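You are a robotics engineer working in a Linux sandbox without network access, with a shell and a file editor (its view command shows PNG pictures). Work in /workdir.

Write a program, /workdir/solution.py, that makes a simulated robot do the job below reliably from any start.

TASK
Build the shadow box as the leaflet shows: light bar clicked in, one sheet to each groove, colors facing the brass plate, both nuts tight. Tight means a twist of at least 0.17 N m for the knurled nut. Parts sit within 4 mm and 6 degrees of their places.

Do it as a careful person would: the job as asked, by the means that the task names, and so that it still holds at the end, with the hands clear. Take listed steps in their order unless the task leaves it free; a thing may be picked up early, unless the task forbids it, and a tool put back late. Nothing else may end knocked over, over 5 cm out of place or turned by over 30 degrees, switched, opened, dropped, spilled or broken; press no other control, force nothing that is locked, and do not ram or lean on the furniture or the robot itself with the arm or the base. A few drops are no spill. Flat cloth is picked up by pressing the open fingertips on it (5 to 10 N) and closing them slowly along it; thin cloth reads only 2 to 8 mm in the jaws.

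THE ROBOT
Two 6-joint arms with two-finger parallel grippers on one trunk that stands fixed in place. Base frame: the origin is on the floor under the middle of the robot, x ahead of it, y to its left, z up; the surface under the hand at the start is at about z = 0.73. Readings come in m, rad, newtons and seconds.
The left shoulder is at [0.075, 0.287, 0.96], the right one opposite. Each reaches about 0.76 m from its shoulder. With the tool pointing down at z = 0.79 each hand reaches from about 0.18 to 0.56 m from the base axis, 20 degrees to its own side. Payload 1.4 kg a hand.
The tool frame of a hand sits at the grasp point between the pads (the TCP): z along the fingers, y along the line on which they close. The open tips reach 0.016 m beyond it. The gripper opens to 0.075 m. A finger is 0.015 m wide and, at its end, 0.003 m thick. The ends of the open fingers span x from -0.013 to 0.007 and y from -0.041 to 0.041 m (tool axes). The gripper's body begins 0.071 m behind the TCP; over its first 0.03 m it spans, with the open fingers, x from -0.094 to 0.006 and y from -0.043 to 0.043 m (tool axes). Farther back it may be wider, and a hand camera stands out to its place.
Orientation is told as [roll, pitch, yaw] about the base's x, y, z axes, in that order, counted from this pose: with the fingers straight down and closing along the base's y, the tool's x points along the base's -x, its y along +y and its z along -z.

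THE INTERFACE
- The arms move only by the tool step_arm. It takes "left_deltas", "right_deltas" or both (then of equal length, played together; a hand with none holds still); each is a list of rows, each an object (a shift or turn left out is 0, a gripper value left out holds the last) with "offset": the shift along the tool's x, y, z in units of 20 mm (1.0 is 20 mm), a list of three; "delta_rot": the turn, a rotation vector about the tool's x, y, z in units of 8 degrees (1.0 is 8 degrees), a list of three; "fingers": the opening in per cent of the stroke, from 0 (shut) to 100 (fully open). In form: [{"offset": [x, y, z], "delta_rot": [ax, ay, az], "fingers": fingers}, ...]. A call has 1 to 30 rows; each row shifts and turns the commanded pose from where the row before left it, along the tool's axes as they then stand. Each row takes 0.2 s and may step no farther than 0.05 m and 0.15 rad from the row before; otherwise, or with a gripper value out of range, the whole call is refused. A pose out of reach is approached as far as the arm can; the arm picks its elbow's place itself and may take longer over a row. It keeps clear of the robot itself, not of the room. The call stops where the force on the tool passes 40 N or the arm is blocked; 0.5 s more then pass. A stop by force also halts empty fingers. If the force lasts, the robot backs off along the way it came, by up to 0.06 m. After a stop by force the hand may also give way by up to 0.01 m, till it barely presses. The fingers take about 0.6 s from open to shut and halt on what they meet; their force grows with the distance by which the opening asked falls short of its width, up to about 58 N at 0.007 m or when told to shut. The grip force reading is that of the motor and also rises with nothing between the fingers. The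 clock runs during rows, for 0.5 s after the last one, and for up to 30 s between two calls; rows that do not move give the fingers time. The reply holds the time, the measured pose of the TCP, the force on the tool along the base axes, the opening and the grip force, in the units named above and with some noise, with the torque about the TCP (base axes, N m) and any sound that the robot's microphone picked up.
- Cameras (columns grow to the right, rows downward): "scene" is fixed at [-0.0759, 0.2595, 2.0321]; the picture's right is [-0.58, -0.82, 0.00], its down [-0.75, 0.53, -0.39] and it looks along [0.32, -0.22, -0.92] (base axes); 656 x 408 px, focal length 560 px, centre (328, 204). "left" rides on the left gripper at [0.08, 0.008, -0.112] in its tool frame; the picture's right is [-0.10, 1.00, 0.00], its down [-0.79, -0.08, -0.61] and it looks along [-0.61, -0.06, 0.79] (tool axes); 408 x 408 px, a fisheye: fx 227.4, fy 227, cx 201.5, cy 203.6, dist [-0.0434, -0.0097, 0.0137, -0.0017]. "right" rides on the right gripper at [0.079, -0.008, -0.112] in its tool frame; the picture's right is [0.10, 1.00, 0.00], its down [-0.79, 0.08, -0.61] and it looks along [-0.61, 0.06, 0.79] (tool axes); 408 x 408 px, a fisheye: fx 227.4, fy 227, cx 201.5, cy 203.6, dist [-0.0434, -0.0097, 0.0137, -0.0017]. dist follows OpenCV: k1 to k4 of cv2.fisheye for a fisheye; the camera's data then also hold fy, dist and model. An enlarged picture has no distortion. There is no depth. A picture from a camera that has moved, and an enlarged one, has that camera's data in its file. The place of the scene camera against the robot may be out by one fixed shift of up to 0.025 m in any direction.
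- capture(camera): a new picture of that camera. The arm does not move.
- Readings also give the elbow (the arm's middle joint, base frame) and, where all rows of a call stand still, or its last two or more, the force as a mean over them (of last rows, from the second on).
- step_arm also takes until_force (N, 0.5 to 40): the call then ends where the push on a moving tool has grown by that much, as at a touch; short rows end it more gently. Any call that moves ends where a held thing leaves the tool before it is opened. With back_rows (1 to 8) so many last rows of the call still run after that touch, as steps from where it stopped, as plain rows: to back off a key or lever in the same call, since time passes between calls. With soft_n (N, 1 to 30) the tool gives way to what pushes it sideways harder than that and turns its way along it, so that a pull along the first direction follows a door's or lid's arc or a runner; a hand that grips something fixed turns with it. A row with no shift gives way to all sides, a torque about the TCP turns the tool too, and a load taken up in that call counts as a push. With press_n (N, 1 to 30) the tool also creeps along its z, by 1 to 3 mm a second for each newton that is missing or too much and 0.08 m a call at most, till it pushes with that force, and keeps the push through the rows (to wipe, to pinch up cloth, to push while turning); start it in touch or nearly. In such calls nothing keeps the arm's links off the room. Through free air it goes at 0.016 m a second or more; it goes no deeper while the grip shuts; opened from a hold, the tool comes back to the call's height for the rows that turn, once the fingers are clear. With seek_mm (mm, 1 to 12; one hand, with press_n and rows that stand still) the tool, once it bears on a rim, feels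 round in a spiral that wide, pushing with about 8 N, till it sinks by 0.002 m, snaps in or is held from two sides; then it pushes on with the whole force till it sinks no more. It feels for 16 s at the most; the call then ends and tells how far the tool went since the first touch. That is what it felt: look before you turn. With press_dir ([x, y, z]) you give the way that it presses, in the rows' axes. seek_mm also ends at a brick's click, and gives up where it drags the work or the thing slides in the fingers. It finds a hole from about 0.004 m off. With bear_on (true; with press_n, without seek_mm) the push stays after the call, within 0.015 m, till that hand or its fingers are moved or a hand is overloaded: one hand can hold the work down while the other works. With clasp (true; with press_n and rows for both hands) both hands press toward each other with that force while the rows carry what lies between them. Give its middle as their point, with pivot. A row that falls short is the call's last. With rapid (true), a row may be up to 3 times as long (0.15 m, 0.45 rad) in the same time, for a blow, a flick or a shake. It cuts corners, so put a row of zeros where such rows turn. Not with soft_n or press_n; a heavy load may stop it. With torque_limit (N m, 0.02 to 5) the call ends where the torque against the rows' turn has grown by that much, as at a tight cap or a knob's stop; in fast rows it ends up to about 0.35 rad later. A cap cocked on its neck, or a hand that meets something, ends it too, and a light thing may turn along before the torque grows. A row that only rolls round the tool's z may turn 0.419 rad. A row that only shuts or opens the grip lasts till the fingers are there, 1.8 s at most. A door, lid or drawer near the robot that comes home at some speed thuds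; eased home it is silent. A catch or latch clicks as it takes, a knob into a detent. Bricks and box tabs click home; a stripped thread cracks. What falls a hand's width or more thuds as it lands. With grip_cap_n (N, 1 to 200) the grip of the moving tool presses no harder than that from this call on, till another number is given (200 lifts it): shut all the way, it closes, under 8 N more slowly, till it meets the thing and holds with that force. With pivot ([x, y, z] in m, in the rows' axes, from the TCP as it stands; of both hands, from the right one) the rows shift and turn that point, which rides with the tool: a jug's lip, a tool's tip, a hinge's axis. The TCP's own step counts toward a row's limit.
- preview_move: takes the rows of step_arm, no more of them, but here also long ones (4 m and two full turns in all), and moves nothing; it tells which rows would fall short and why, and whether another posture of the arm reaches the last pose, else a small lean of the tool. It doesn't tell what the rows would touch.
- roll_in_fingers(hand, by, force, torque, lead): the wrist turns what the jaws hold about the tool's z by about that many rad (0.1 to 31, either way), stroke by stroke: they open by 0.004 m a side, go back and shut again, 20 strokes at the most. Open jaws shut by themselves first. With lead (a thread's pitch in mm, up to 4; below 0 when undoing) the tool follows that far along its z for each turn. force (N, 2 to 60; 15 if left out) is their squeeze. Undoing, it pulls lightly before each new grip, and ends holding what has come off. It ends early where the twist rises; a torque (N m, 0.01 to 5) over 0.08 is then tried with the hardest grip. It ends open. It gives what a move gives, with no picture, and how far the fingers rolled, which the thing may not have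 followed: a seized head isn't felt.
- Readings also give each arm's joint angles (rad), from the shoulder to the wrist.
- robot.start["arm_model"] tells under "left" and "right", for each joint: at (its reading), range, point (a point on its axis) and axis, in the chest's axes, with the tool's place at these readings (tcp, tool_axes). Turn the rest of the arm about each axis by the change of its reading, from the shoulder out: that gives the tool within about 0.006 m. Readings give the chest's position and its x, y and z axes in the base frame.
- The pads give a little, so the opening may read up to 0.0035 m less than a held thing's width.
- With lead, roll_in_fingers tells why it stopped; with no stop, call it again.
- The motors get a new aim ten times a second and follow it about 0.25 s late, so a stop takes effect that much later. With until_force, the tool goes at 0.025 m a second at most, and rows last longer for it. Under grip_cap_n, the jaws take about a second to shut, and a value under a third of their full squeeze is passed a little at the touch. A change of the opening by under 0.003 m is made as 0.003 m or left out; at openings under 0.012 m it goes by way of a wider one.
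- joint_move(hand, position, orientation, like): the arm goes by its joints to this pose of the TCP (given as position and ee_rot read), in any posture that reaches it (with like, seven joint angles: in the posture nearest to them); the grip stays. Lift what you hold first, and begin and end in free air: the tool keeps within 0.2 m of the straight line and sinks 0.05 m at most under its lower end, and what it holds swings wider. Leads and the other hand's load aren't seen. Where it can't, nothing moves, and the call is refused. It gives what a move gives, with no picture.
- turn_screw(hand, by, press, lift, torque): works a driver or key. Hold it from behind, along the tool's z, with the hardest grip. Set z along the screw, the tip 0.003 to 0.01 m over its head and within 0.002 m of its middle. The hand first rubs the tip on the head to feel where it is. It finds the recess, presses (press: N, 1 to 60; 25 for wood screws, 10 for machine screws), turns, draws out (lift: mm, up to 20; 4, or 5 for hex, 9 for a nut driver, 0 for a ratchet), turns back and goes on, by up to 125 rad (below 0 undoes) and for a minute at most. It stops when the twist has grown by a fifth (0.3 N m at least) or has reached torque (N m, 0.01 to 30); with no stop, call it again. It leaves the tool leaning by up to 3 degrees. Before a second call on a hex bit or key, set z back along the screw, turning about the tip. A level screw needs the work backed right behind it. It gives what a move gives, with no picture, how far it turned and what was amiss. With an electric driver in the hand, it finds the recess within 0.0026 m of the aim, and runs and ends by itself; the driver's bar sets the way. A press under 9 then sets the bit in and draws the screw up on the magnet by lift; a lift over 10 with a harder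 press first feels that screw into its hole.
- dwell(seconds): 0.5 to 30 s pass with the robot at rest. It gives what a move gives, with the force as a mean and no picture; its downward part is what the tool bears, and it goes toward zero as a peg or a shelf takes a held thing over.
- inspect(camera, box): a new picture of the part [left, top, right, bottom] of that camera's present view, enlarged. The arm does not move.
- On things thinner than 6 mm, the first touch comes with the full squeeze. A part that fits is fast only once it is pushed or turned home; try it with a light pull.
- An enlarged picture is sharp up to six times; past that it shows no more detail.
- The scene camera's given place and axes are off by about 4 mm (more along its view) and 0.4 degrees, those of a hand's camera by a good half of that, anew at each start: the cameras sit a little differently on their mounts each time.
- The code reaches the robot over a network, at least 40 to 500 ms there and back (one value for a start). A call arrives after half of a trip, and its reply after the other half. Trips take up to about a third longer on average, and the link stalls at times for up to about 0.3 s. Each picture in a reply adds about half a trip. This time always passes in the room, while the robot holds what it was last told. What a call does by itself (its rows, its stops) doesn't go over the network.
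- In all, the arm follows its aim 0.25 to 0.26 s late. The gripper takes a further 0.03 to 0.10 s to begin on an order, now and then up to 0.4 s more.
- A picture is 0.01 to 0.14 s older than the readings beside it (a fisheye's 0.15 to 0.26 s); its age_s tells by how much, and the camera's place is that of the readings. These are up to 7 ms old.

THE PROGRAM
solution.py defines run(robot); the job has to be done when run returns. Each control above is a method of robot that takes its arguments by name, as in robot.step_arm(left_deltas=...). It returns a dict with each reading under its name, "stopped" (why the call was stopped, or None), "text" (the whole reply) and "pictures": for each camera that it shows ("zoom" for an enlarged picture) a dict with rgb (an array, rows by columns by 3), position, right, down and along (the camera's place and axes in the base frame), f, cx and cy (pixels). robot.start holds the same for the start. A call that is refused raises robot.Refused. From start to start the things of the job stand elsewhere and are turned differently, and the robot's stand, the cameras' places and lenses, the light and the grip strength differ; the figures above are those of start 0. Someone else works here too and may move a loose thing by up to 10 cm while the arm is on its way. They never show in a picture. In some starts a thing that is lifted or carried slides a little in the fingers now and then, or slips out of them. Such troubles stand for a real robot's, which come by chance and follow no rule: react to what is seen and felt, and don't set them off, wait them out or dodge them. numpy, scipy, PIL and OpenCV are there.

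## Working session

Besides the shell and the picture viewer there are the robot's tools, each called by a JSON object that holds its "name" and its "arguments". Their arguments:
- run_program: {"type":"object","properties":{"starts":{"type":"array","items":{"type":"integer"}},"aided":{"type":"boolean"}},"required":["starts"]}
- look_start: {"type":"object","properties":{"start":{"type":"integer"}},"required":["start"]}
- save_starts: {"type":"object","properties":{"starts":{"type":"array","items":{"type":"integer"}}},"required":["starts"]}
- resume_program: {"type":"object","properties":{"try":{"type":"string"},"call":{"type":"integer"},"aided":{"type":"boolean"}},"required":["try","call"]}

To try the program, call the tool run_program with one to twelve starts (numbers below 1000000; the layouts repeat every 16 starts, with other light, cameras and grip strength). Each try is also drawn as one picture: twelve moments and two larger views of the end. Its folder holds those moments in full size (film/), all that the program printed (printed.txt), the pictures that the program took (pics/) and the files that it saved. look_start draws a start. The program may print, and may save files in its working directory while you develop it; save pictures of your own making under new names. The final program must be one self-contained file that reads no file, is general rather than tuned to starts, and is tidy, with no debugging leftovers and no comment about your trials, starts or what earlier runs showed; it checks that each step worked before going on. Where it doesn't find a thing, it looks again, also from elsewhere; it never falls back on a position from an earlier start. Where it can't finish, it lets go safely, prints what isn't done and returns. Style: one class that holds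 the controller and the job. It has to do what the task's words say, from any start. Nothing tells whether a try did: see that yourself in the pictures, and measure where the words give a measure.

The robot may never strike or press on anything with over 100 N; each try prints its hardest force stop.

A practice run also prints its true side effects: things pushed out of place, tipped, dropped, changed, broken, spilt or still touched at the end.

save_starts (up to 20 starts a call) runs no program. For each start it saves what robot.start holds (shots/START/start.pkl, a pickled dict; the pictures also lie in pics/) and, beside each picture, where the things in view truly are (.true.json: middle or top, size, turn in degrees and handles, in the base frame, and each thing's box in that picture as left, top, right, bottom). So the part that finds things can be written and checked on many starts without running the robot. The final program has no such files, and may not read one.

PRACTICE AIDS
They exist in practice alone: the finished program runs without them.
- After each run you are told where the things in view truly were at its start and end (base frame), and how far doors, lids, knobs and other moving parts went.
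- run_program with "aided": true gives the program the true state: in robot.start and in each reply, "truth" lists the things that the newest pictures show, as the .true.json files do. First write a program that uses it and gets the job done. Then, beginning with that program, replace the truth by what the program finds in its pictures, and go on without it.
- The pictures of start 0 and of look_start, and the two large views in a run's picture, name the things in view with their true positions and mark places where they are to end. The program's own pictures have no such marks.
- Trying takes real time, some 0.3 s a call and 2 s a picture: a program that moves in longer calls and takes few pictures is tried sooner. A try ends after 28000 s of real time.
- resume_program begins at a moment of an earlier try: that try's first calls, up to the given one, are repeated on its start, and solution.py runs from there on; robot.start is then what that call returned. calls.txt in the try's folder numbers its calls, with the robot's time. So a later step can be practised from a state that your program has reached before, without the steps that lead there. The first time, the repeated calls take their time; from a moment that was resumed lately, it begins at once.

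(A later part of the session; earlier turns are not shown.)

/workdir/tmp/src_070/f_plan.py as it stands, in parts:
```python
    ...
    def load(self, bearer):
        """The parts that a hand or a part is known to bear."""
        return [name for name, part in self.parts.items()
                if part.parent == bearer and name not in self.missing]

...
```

View /workdir/runs/071_start135/film.png

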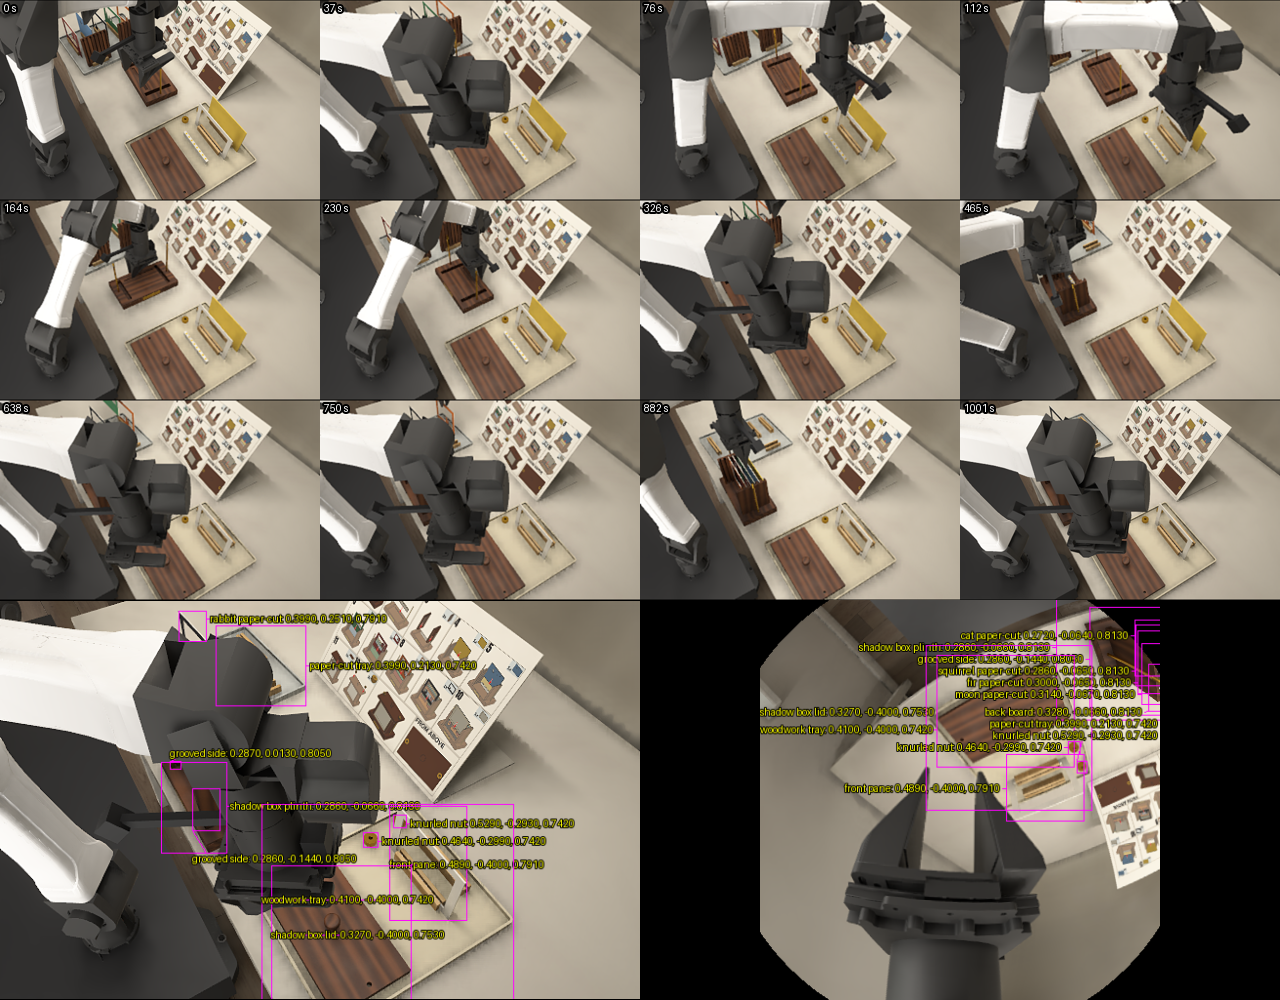

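```bash
cd /workdir && sed -n 1,141p src/h_hold.py && sed -n 213,275p src/h_hold.py && cat src/i_seat.py
```

```text
    # ------------------------------------------------------------ taking hold

    def holds(self, hand, name):
        """Tells if the fingers' gap is the part's width; a fallen plate may be held aslant."""
        form = self.parts[name].form
        closing = self.where(hand)[:3, 1] @ self.where(name)[:3, :3]
        width = np.ptp(form.corners[:, 2]) if abs(closing[2]) > 0.9 else form.width
        slant = 8 * MM * (name in self.toppled - LOOSE.keys())
        return max(width - 3.5 * MM, 0.6 * MM) < self.arms[hand].gap < width + slant + 2 * MM

    def take_hold(self, hand, name, grasp, gap, way=Z, start=0.035):
        """Brings the open fingers round a part, looking at it on the way, and shuts them."""
        way = self.where(name)[:3, :3] @ way
        strays = [(name, spread(k, k, k, 0.7 * k, 0.7 * k, 0.7 * k)) for k in (6, 10, 14)
                  if name in self.strayed | self.toppled]
        self.grip(hand, gap)
        self.travel(hand, frame(start * way) @ self.where(name) @ grasp)
        heights = [start, *np.arange(0.022, start, 0.03)[::-1], 0]
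        for leg in zip(heights, heights[1:]):
            doubt = 4 if leg[1] else 1
            self.loosen(name, spread(doubt, doubt, doubt / 4, yaw=doubt / 2))
            if not self.look(hand, name, strays=strays):
                raise Setback(f"the {name} is not where it was", name)
            self.glide(hand, *[frame(height * way) @ self.where(name) @ grasp for height in leg],
                       pace=0.008)
        self.grip(hand, 0)
        if not self.holds(hand, name):
            self.grip(hand, gap)
            raise Setback(f"the fingers have missed the {name}", name)

    def take_over(self, hand, name, grasp):
        """Enters a part as held: the pads have centred and squared it."""
        if self.parts[name].parent not in HANDS:
            self.parts[name].origin = self.where(name)
        askew = twist_of(inverse(self.where(hand)) @ self.where(name) @ grasp)
        self.put(name, nudge(askew * (1, 0, 1, 0, 1, 0)) @ inverse(grasp), spread(), hand)
        self.loosen(name, spread(1, 0.3, 1, 0.5, 1.5, 1))
        self.unlearn(hand, WEIGHT, 0.0, 1.0)
        self.relax(hand)

    def attach(self, name, parent, doubt):
        self.put(name, inverse(self.where(parent)) @ self.where(name), doubt, parent)

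    def relax(self, hand):
        """Takes the strain out of an arm that has been held back."""
        self.play(hand, [self.arms[hand].joints])

    def rise(self, hand, height, least=0.025):
        """Goes up as far as the arm reaches, and takes a load out from under the robot's shelf."""
        outward = [SHELF_FRONT + 0.035 - self.outline(name)[:, 0].min() for name in self.load(hand)]
        poses = [spot(max([0, *outward]), 0, h) @ self.where(hand)
                 for h in np.arange(height, least, -0.01)]
        self.glide(hand, self.first_reached(hand, poses, 0.04))

    def draw_out(self, hand, name, gap):
        """Sets a sheet upright and takes it off its rack, in which it binds while it leans."""
        pose = self.where(name)
        upright = spot(*pose[:3, 3], heading(pose)) @ inverse(self.parts[name].pose)
        self.glide(hand, upright, lifted(upright, 0.035), pace=6 * MM, free=False)
        if np.linalg.norm((self.where(hand) - lifted(upright, 0.035))[:3, 3]) > 10 * MM:
            self.glide(hand, upright, pace=4 * MM, free=False)
            self.attach(name, None, spread())
            self.grip(hand, gap)
            raise Setback(f"the {name} binds in its rack", name, self.parts[name].rack[1])

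    def take(self, name, hand, plans, gap, height, makeshift=()):
        """Picks a part up, with the given hand if it may; returns the hand and the part's place.

        For either hand, plans lists the (cost, grasp, place) to choose from.
        """
        self.begin(name)
        if name in self.toppled:
            self.set_right(name, plans, gap, height, makeshift)
        part, here, plinth = self.parts[name], self.where(name), self.where("plinth")
        held = part.parent in HANDS
        hand = part.parent if held else hand if part.parent == "plinth" else self.nearer_hand(name)
        self.park(OTHER[hand])
        plans = plans(hand)
        if held:
            plans = [(cost + 5 * np.linalg.norm(twist_of(part.pose @ grasp)[3:]),
                      inverse(part.pose), place) for cost, grasp, place in plans]
        starts = [] if held else [lifted(here, rise * MM) for rise in (0, 4, 35)]
        options = []
        for cost, grasp, place in plans:
            end = plinth @ place
            options.append((cost - 0.1 * here[:3, 0] @ end[:3, 0],
                            [pose @ grasp for pose in (*starts, end, lifted(end, height))]))
        _, grasp, place = plans[self.best_pose(hand, options, gap - 6 * MM, [name])[0]]
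        if not held:
            self.take_hold(hand, name, grasp, gap)
            self.take_over(hand, name, grasp)
            if name in SHEETS:
                self.draw_out(hand, name, gap)
                self.rise(hand, height - 0.035, least=0)
            elif height:
                self.rise(hand, height)
        return hand, place

    # ------------------------------------------------------------ righting what has toppled

    def set_right(self, name, plans, gap, height, makeshift):
        """Gets a toppled part into a proper grasp, if need be by way of a makeshift one."""
        self.park_both()
        plinth, proper = self.where("plinth"), {hand: [] for hand in HANDS}
        for hand in HANDS:
            for cost, grasp, place in plans(hand):
                option = cost, [lifted(plinth @ place, h) @ grasp for h in (0, height)]
                _, cost = self.best_pose(hand, [option], gap - 6 * MM, [name])
                proper[hand].append((cost, grasp))
        if self.parts[name].parent not in HANDS:
            opening = 18 * MM if name in SHEETS else max(gap + 4 * MM, 28 * MM)
            self.take_up(name, proper, makeshift, opening)
        if name in self.toppled:
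            self.pass_on(name, proper, gap)

    def take_up(self, name, proper, makeshift, gap):
        """Picks a toppled part up with whichever hand and grasp get round it."""
        self.find_front(self.nearer_hand(name), name)
        self.park_both()
        here, choices = self.where(name), []
        jaws = TIP - 2 * MM * Z + np.outer(np.linspace(-0.5, 0.5, 7) * gap, Y)
        for hand in HANDS:
            plans = [(cost + abs(lean) / 20, grasp, grasp @ swivel(0.75 * TIP, X * lean * DEG))
                     for cost, grasp in proper[hand] + [(1.5, grasp) for grasp in makeshift]
                     for lean in ([0] if name in LOOSE else range(-40, 41, 10))]
            pinched = self.taken(np.array([carry(here @ plan[2], jaws) for plan in plans]), name)
            options = [(cost + 10 * other.any(), [here @ pose, here @ pose @ spot(z=-0.035)])
                       for (cost, _, pose), other in zip(plans, pinched)]
            number, cost = self.best_pose(hand, options, gap - 4 * MM, [name])
            choices.append((cost, hand, *plans[number][1:]))
        cost, hand, grasp, pose = min(choices, key=lambda choice: choice[0])
        if cost > 20:
            raise Setback(f"the fingers do not get round the {name}", name)
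        self.take_hold(hand, name, pose, gap, -pose[:3, 2])
        self.take_over(hand, name, grasp)
        if any(grasp is other for _, other in proper[hand]):
            self.toppled.remove(name)
        self.rise(hand, 0.1)

    def meet(self, giver, name, grasp):

    def face_plinth(self):
        """Turns the plinth's brass plate to the robot, where both hands reach all of it."""
        x, y, _ = self.middle
        goal = spot(max(0.28, x - 0.135), y - np.clip(y, -0.02, 0.02), TABLE, -np.pi / 2)
        for _ in range(5):
            self.find_plinth()
            pose = self.where("plinth")
            angle = wrap(heading(goal) - heading(pose))
            if abs(angle) < 6 * DEG and np.linalg.norm((pose - goal)[:3, 3]) < 0.015:
                return
            ways, plans = [], []
            for side, midway, share in product(both(1), (0.33, 0.36, 0.39, 0.42), (1, 0.5)):
                grasp = pinch((-20 * side, 50.8, 20.7), np.pi / 2 * (1 - side))
                poses = [spot(max(midway, x - 0.12), y, TABLE, heading(pose) + share * angle * k)
                         for k in np.linspace(0, 1, 9)] + [goal] * (share == 1)
                ways.append((1 - share + abs(midway - pose[0, 3]), grasp, poses))
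            starts = [lifted(pose, 0.025), pose]
            options = [(cost, [lifted(stage @ grasp, 0.01) for stage in starts + poses])
                       for cost, grasp, poses in ways]
            for hand in HANDS:
                number, cost = self.best_pose(hand, options, 0.028, ["plinth"])
                plans.append((cost, hand, *ways[number][1:]))
            _, hand, grasp, poses = min(plans, key=lambda plan: plan[0])
            self.park(OTHER[hand])
            self.drag(hand, "plinth", grasp, poses)
        raise Setback("the plinth does not turn", "plinth")

    def slide_tray(self, hand, distance):
        """Slides a hand's tray away from the robot by its rim, or toward it."""
        def cost(grasp):
            pushing = (start @ grasp - start)[0, 3] * distance < 0
            rooms = [room_between(self.parts[other].form, hand_shape(9),
                                  inverse(self.parts[other].pose) @ grasp)
                     for other in self.load(name) if other in SHEETS]
            return abs(grasp[0, 3]) * 10 + 0.3 * pushing + 1e4 * (min(rooms, default=1) < 2 * MM)

        name = TRAYS[hand]
        self.begin(name, hand)
        start = self.where(name)
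        goal = spot(distance) @ start
        grasps = [pinch((x, y, 5.5), yaw) for x in (0, -30, 30, -56, 56, -90, 90)
                  for y in both(158.1) for yaw in (0, np.pi)]
        poses = [lifted(start, 0.035), start, between(start, goal, 0.5), goal]
        options = [(cost(grasp), [pose @ grasp for pose in poses]) for grasp in grasps]
        grasp = grasps[self.best_pose(hand, options, 9 * MM, [name])[0]]
        try:
            self.drag(hand, name, grasp, [goal])
        finally:
            self.slid[hand] += (self.where(name) - start)[0, 3]

    def fetch_tray(self, hand, nearest):
        """Brings a tray to where its hand reaches the racks."""
        x = self.where(TRAYS[hand])[0, 3]
        if not nearest - 0.012 < x < 0.425:
            self.slide_tray(hand, np.clip(x, nearest, 0.41) - x)

    def return_trays(self):
        for hand in HANDS:
            while abs(self.slid[hand]) > 0.03:
                self.slide_tray(hand, -self.slid[hand])
        self.park_both()

    # ------------------------------------------------------------ setting in

    def foot(self, name):
        corners = self.parts[name].form.corners
        return corners[corners[:, 2] < MM]

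    def off_place(self, name, place):
        """How far a part's foot is beside and above its place on the plinth."""
        foot = self.foot(name)
        shifts = carry(inverse(self.where("plinth") @ place) @ self.where(name), foot) - foot
        return np.linalg.norm(shifts[:, :2], axis=1).max(), shifts[:, 2].mean()

    def over(self, name, place, height=0.0):
        """The tool's pose that holds a part over its place on the plinth."""
        return lifted(self.where("plinth") @ place, height) @ inverse(self.parts[name].pose)

    def sight(self, name, stray, views=2):
        """Measures a part against the plinth; of two cameras, the first has the better view."""
        self.loosen("plinth", spread(1, 1, yaw=0.5))
        middle = carry(self.where(name), self.foot(name)).mean(0)
        about = np.vstack([self.outline(name), middle + 0.06 * np.vstack([COMPASS, Z, -Z])])
        strays, seen = [(name, stray), ("plinth", spread(6, 6, yaw=3))], 0
        for camera in self.cameras * 2:
            if seen < min(views, len(self.cameras)):
                seen += self.look(camera, name, *self.woodwork("plinth", name), about=about,
                                  strays=strays * (camera == self.cameras[0]))
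        if not seen:
            raise Setback(f"the {name} is not seen over its place", name, "plinth")

    def sight_load(self, name):
        if not self.holds(self.parts[name].parent, name):
            raise Setback(f"the {name} has slipped from the fingers", name)
        self.loosen(name, spread(0.5, 0.2, 0.5, 0.4, 0.7, 0.3))
        self.sight(name, spread(7, 0.2, 5, 0.5, 4, 3))

    def post_cameras(self, hand, name, place, yaws):
        """Lets the other hand watch a part's foot at a place, if it can face one of the yaws."""
        foot = carry(self.where("plinth") @ place, self.foot(name))
        spots = np.vstack(np.linspace(foot, foot.mean(0), 4)[:3])
        watching = len(yaws) and self.watch(OTHER[hand], spots, yaws)
        self.cameras = [OTHER[hand], hand] if watching else [hand]

    def bring(self, hand, name, place, rim, yaws=()):
        """Carries a part over its place, and measures it there."""
        poses = [self.over(name, place, rim + height * MM) for height in (35, 30, 25, 20, 15)]
        self.travel(hand, self.first_reached(hand, poses, 0.06))
        self.post_cameras(hand, name, lifted(place, rim + 8 * MM), yaws)
        self.sight_load(name)

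    def dab(self, hand, name, place, rim, toe):
        """Tries a part on an opening; a toe goes in first and is drawn to its end of the slot."""
        def tipped(angle, inset, depth):
            tilt = frame(toe - inset * MM * unit(toe)) @ spin(np.cross(Z, unit(toe)) * angle * DEG)
            return lifted(place, rim - depth * MM) @ tilt @ frame(-toe)

        self.glide(hand, self.over(name, tipped(2, 1.5, -3)))
        if self.off_place(name, tipped(2, 1.5, -3))[0] < 1.8 * MM:
            moves = (2, 1.5, 3), (2, -1.5, 3.5), (1, -1.5, 4), (0, 0, 7)
            self.glide(hand, *[self.over(name, tipped(*move)) for move in moves], pace=2 * MM,
                       free=False)
        beside, above = self.off_place(name, place)
        return beside < 8 * MM and above < max(rim - 4.5 * MM, 2.5 * MM)

    def sink(self, hand, name, place, height):
        """Lowers a part to a height over its place, and tells if it has got there."""
        self.glide(hand, self.over(name, place, height), pace=6 * MM, free=False)
        return self.off_place(name, place)[1] < height + 5 * MM

    def enter(self, hand, name, place, rim, toe=0 * Z, stages=()):
        """Works a part into an opening, whose rim it meets at this height, and down by stages."""
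        for attempt in range(24):
            if attempt % 3 == 0:
                self.glide(hand, self.over(name, place, rim + 8 * MM))
                self.sight_load(name)
            if self.dab(hand, name, place, rim, toe * (-1) ** (attempt // 6)):
                if all(self.sink(hand, name, place, height * MM) for height in stages):
                    return
        raise Setback(f"the {name} does not go in")

    def press(self, hand, name, place, force):
        """Pushes a part down on its place and returns how high above it the part stays."""
        self.sink(hand, name, place, 0)
        self.play(hand, [self.arms[hand].wish] * 3, free=False, push=-force * Z)
        return self.off_place(name, place)[1]

    def stir(self, hand, name, place):
        """Lowers a part, and leads it round ever more widely while it is caught on a ledge."""
        home = self.over(name, place, -1.5 * MM)
        for radius in (0, 3, 6, 9, 12):
            circle = [spot(x * MM, y * MM) @ home for x, y, _ in ring(0, 0, 0, radius, 8) if radius]
            self.glide(hand, *circle, home, pace=6 * MM, free=False)
            if self.off_place(name, place)[1] < 2.5 * MM:
                break

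    def confirm(self, name, place, aside, height):
        beside, above = self.off_place(name, place)
        if beside > aside or above > height:
            raise Setback(f"the {name} is not in its place")

    def let_go(self, hand, name, place, gap, doubt):
        self.relax(hand)
        self.put(name, place, doubt, "plinth")
        self.grip(hand, gap)
        self.unlearn(hand, WEIGHT, 0.0, 0.3)
        self.rise(hand, 0.04)

    def leave(self, hand, name, place, gap, doubt):
        """Lets go of a part that is home, and sees that it stays there."""
        self.let_go(hand, name, place, gap, doubt)
        self.sight(name, spread(3, 3, 5, 1, 2, 1), views=1)
        self.confirm(name, place, 4 * MM, 2.5 * MM)
        self.put(name, place, doubt, "plinth")
        self.stand_back(OTHER[hand])

    def set_down(self, hand, name, place, gap):
        """Stands a part where the other hand reaches it."""
        self.bring(hand, name, place, 0)
        self.glide(hand, self.over(name, place, 5 * MM))
        self.glide(hand, self.over(name, place, -4 * MM), pace=2 * MM, free=False)
        self.let_go(hand, name, place, gap, spread(2, 2, yaw=2))
        self.park(hand)
```

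```bash
cd /workdir && cat > tmp/seq.py <<'E'
import sys,glob,cv2,numpy as np
d,a,b,n,c=sys.argv[1],*map(int,sys.argv[2:6])
fs=sorted(glob.glob(f'runs/{d.replace("_","_start")}/pics/*.png'),key=lambda f:int(f.split('/')[-1].split('_')[0]))
fs=[f for f in fs if 'zoom' in f]
print(len(fs))
t=[]
for f in fs[a:b or None]:
    im=cv2.resize(cv2.imread(f),(n,n),interpolation=cv2.INTER_AREA);cv2.putText(im,f.split('/')[-1][:-9],(3,14),0,.45,(0,255,255),1);t.append(im)
t=t+[t[0]*0]*(-len(t)%c);cv2.imwrite('tmp/m.png',np.vstack([np.hstack(t[k:k+c]) for k in range(0,len(t),c)]))
E
grep -n "inspect\|capture" runs/071_start135/calls.txt | awk '{print $1,$2}' | cut -d: -f2 | tail -130 | tr '\n' ';' | cut -c1-1500; echo; tail -22 runs/071_start135/calls.txt | tr '\n' ';'; python3 tmp/seq.py 071_135 -120 0 110 15
```

```text
526 853.2;527 853.7;528 854.0;529 854.5;532 860.6;533 861.0;534 861.4;535 861.8;536 862.2;537 875.6;538 876.1;539 876.5;540 877.0;541 877.4;542 877.8;543 878.3;544 878.7;545 879.1;546 879.6;547 880.0;548 880.4;549 880.9;550 881.3;551 881.7;552 882.2;553 882.6;554 883.0;555 883.4;556 883.9;557 884.4;558 884.8;559 885.2;560 885.7;561 886.1;562 886.6;563 887.0;564 887.4;565 887.8;566 888.2;567 888.7;568 889.1;569 889.6;570 890.0;571 890.4;572 890.8;573 891.2;574 891.6;575 892.0;576 892.4;577 892.8;578 893.2;581 899.9;582 900.3;583 900.7;584 901.2;585 901.6;586 914.6;587 915.0;588 915.4;589 915.8;590 916.2;591 916.6;592 917.0;593 917.4;594 917.9;595 918.3;596 918.7;597 919.1;598 919.5;599 919.9;600 920.3;601 920.7;602 921.1;603 921.5;604 921.9;605 922.3;606 922.7;607 923.2;608 923.6;609 924.0;610 924.5;611 924.9;612 925.3;613 925.7;614 926.1;615 926.5;616 926.9;617 927.3;618 927.7;619 928.1;620 928.5;621 928.9;622 929.3;627 936.4;628 937.0;629 937.3;630 937.7;631 938.1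;632 944.7;633 945.2;634 945.6;635 946.0;636 946.5;637 946.9;638 947.4;639 947.8;640 948.2;641 948.6;642 949.1;643 949.5;644 950.0;645 950.4;646 950.9;647 951.4;648 951.8;649 952.2;650 952.6;651 953.0;652 953.4;653 953.8;654 954.2;655 954.6;656 955.0;657 955.5;660 961.1;662 963.8;668 972.5;670 975.2;676 983.8;678 986.5;

661 963.6 s step_arm;662 963.8 s inspect;663 966.5 s step_arm;664 967.6 s step_arm;665 968.9 s step_arm;666 970.5 s step_arm;667 972.3 s step_arm;668 972.5 s inspect;669 975.0 s step_arm;670 975.2 s inspect;671 978.0 s step_arm;672 979.1 s step_arm;673 980.2 s step_arm;674 981.8 s step_arm;675 983.6 s step_arm;676 983.8 s inspect;677 986.3 s step_arm;678 986.5 s inspect;679 989.2 s step_arm;680 990.3 s step_arm;681 991.5 s step_arm;682 1000.5 s step_arm;363
```

View /workdir/tmp/m.png

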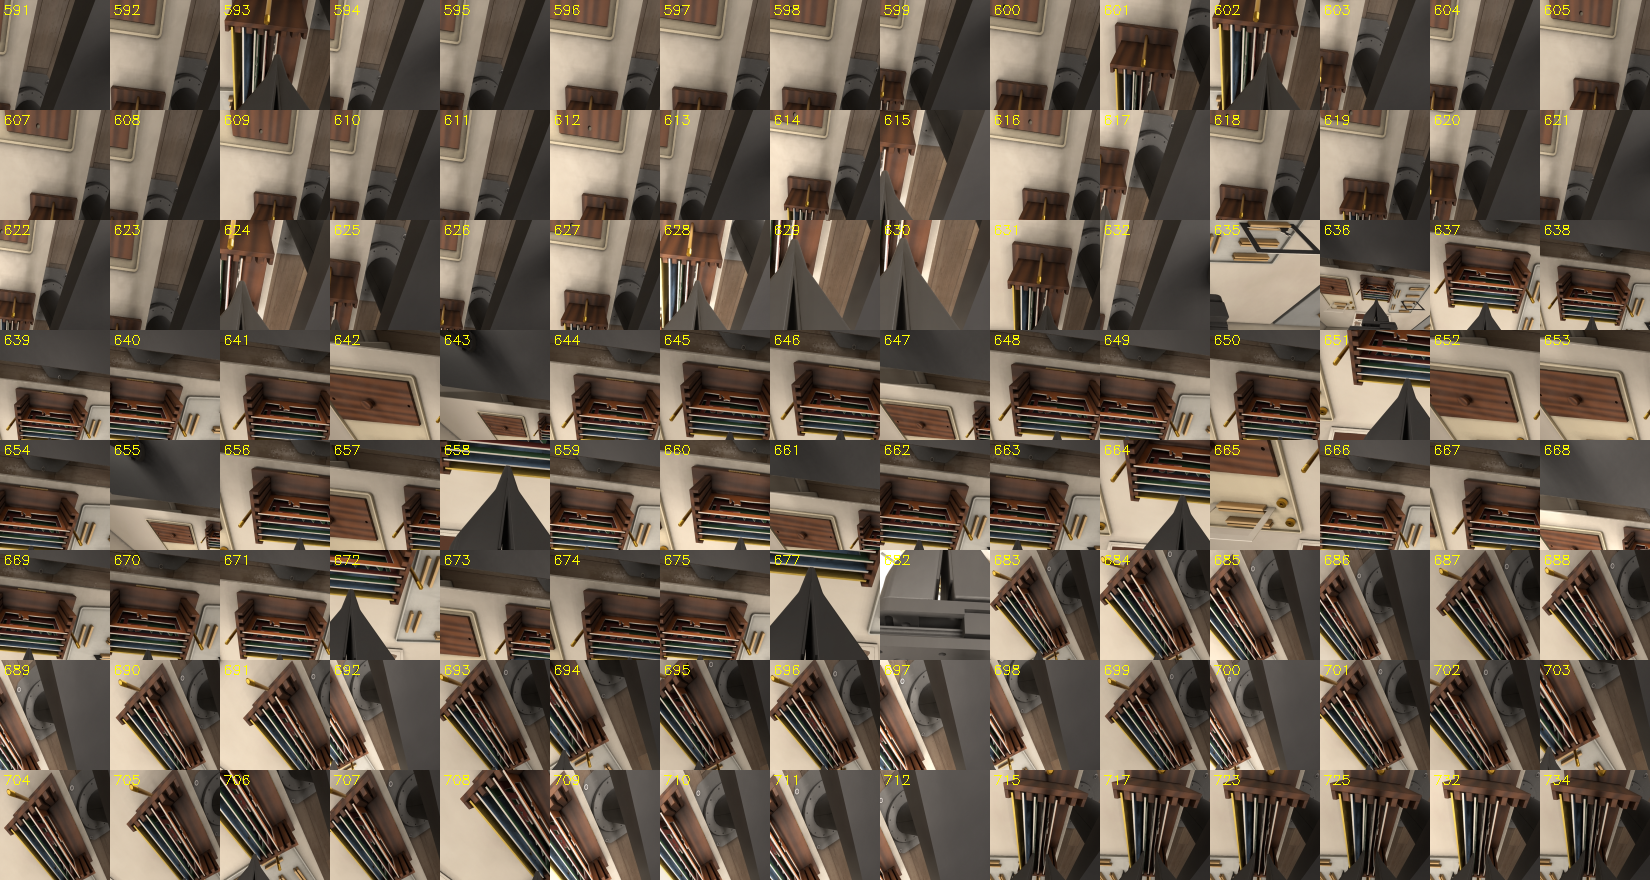

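View /workdir/runs/071_start125/film.png

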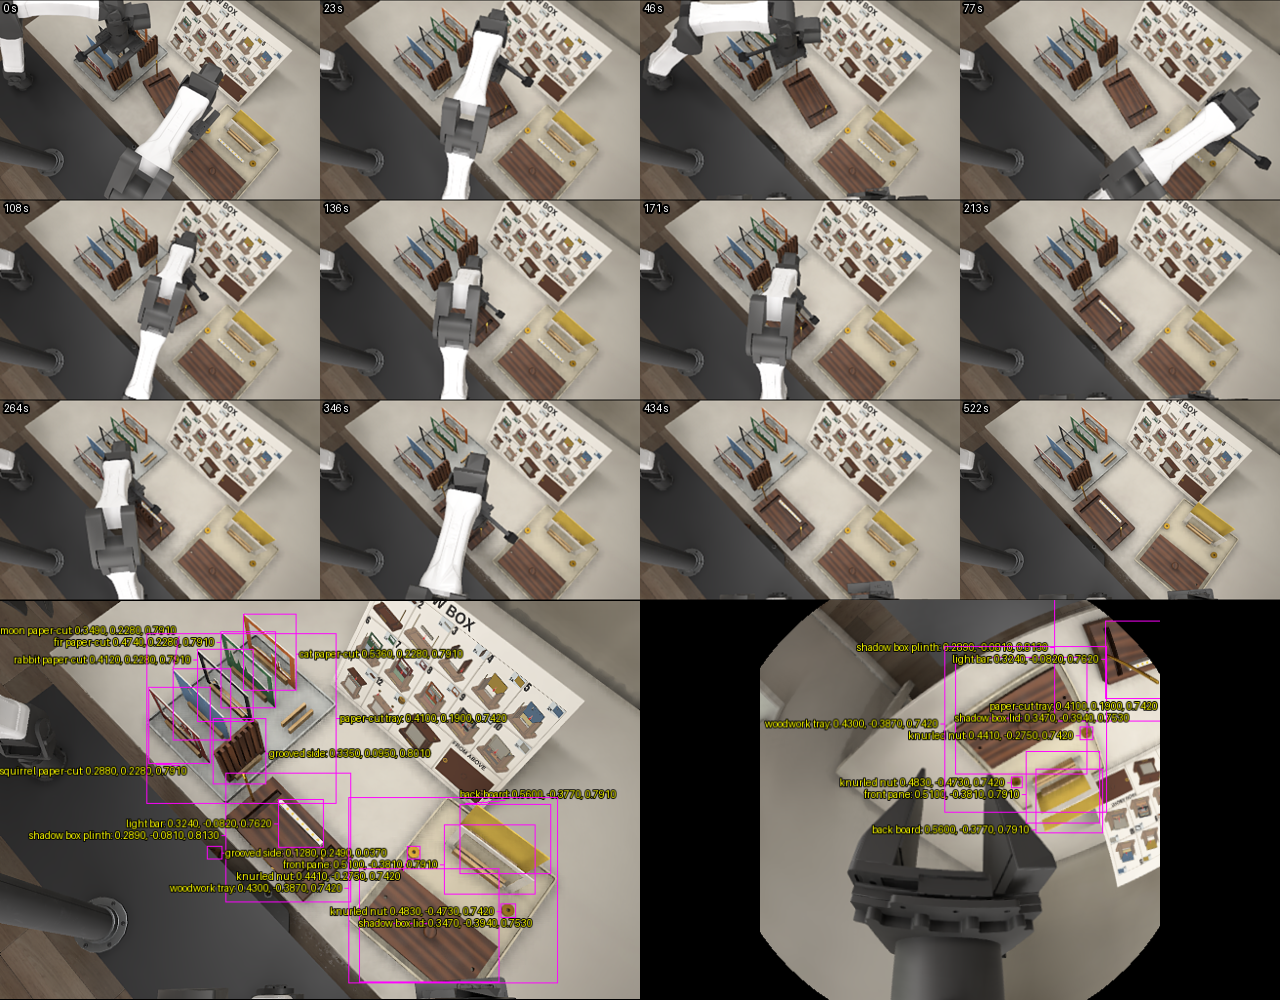

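```bash
cd /workdir && awk '$2>195 && $2<275' runs/071_start125/calls.txt | tr '\n' ';' | cut -c1-1400; echo; ls runs/071_start125/pics | grep zoom.png | sed 's/_zoom.png//' | tr '\n' ' ' | cut -c1-500; python3 tmp/seq.py 071_125 52 84 200 8
```

```text
132 195.8 s step_arm;133 197.2 s step_arm;134 198.3 s step_arm;135 199.3 s step_arm;136 201.8 s step_arm;137 207.4 s step_arm;138 213.1 s step_arm;139 214.4 s step_arm;140 220.0 s step_arm;141 220.1 s inspect;142 222.6 s step_arm;143 222.7 s inspect;144 225.3 s step_arm;145 226.4 s step_arm;146 227.4 s step_arm;147 230.1 s step_arm;148 234.0 s step_arm;149 234.2 s inspect;150 237.8 s step_arm;151 239.7 s step_arm;152 240.8 s step_arm;153 241.6 s step_arm;154 244.1 s step_arm;155 250.5 s step_arm;156 251.4 s step_arm;157 256.8 s step_arm;158 256.9 s inspect;159 259.4 s step_arm;160 259.5 s inspect;161 262.1 s step_arm;162 263.2 s step_arm;163 264.3 s step_arm;164 266.2 s step_arm;165 267.2 s step_arm;166 268.3 s step_arm;167 270.6 s step_arm;168 272.5 s step_arm;169 273.4 s step_arm;170 273.5 s inspect;171 273.8 s inspect;172 274.2 s inspect;173 274.8 s inspect;

002 006 013 014 018 019 020 021 025 026 027 028 034 035 036 037 041 042 043 044 049 050 057 058 062 063 064 066 067 069 070 072 073 075 076 077 078 079 080 081 082 083 084 086 087 088 094 098 100 128 133 135 147 148 150 151 170 172 179 190 192 203 204 205 206 207 208 209 211 212 213 214 215 216 217 218 219 220 221 222 223 224 225 226 227 228 229 230 231 232 233 234 235 236 237 238 239 240 241 242 243 244 246 247 248 249 250 251 252 253 258 265 266 267 268 269 270 271 272 273 274 275 276 277 278 
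279
```

View /workdir/tmp/m.png

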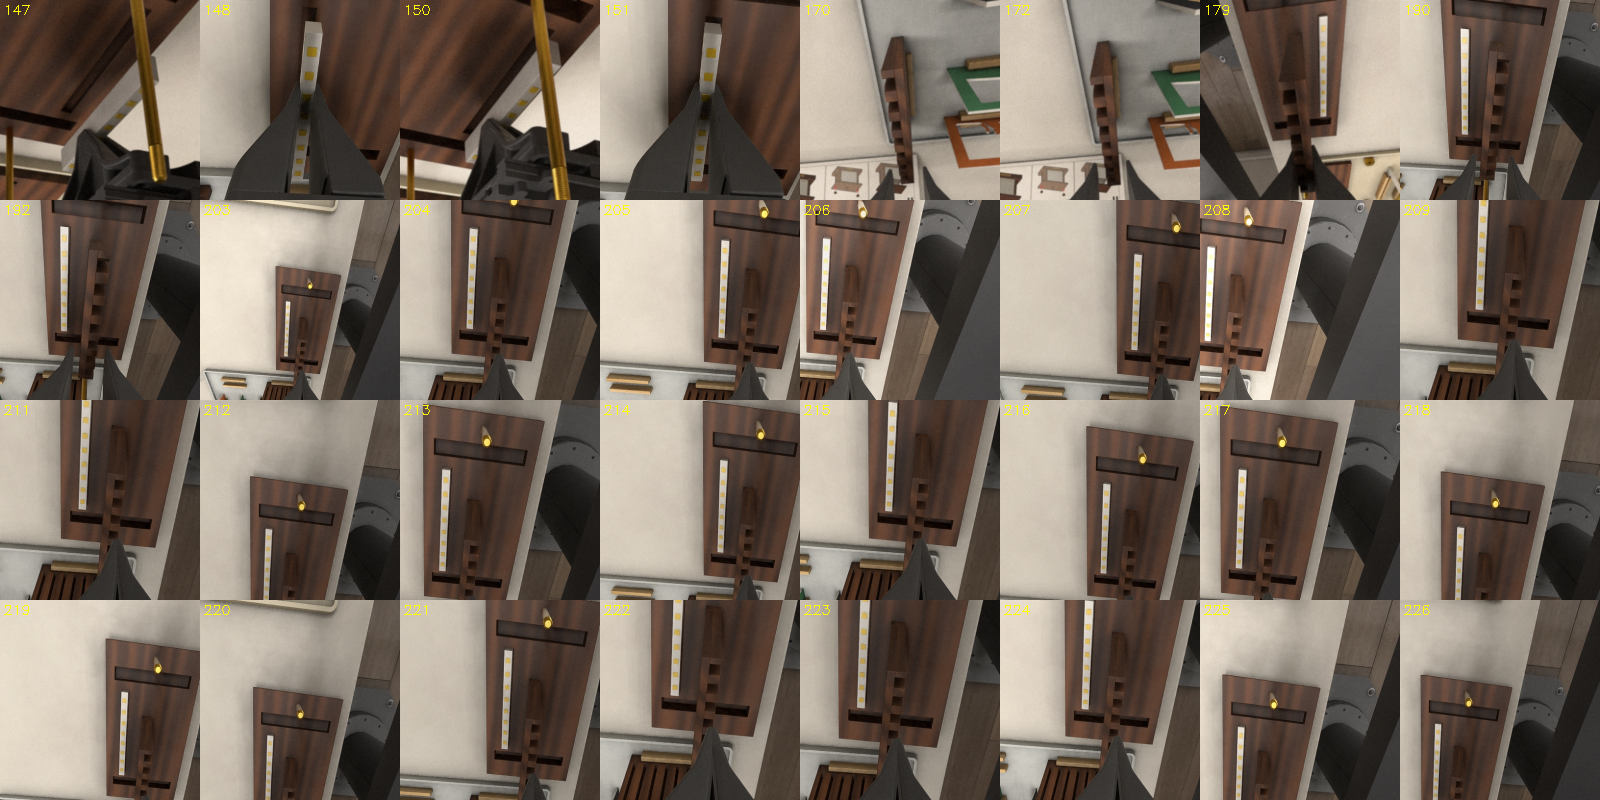

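```bash
cd /workdir && grep -n step_arm runs/071_start125/calls.txt | awk '$2>268{printf "%s@%s ",$1,$2}' | sed 's/[0-9]*://g' | cut -c1-1500; echo; python3 - <<'E'
import glob,cv2,numpy as np,json
fs=sorted(glob.glob('runs/071_start125/pics/*_zoom.png'),key=lambda f:int(f.split('/')[-1].split('_')[0]))
t=[];last=None;cnt=0
for f in fs[61:]:
    p=np.array(json.load(open(f[:-3]+'json'))['position'])
    if last is None or np.linalg.norm(p-last)>.003: cnt=0
    cnt+=1;last=p
    if cnt<=2:
        im=cv2.resize(cv2.imread(f),(260,260),interpolation=cv2.INTER_AREA);cv2.putText(im,f.split('/')[-1][:-9]+' %.2f %.2f %.2f'%tuple(p),(3,14),0,.45,(0,255,255),1);t.append(im)
c=6;t=t+[t[0]*0]*(-len(t)%c);cv2.imwrite('tmp/m.png',np.vstack([np.hstack(t[k:k+c]) for k in range(0,len(t),c)]))
E
```

```text
166@268.3 167@270.6 168@272.5 169@273.4 219@303.6 220@305.1 221@311.4 223@317.7 224@321.0 225@322.1 226@327.0 227@328.5 280@359.7 281@361.3 282@365.7 284@370.1 285@372.7 286@379.8 287@381.2 289@382.8 290@383.9 291@391.0 292@392.4 293@397.6 294@398.9 350@432.3 351@433.8 352@437.9 354@442.2 355@446.9 356@447.9 357@453.1 358@454.4 414@488.1 415@489.6 416@492.7 418@495.9 419@498.8 420@504.2 422@507.3 424@510.5 425@511.5 426@512.6 427@513.6 428@514.7 429@516.8 430@522.0 
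```

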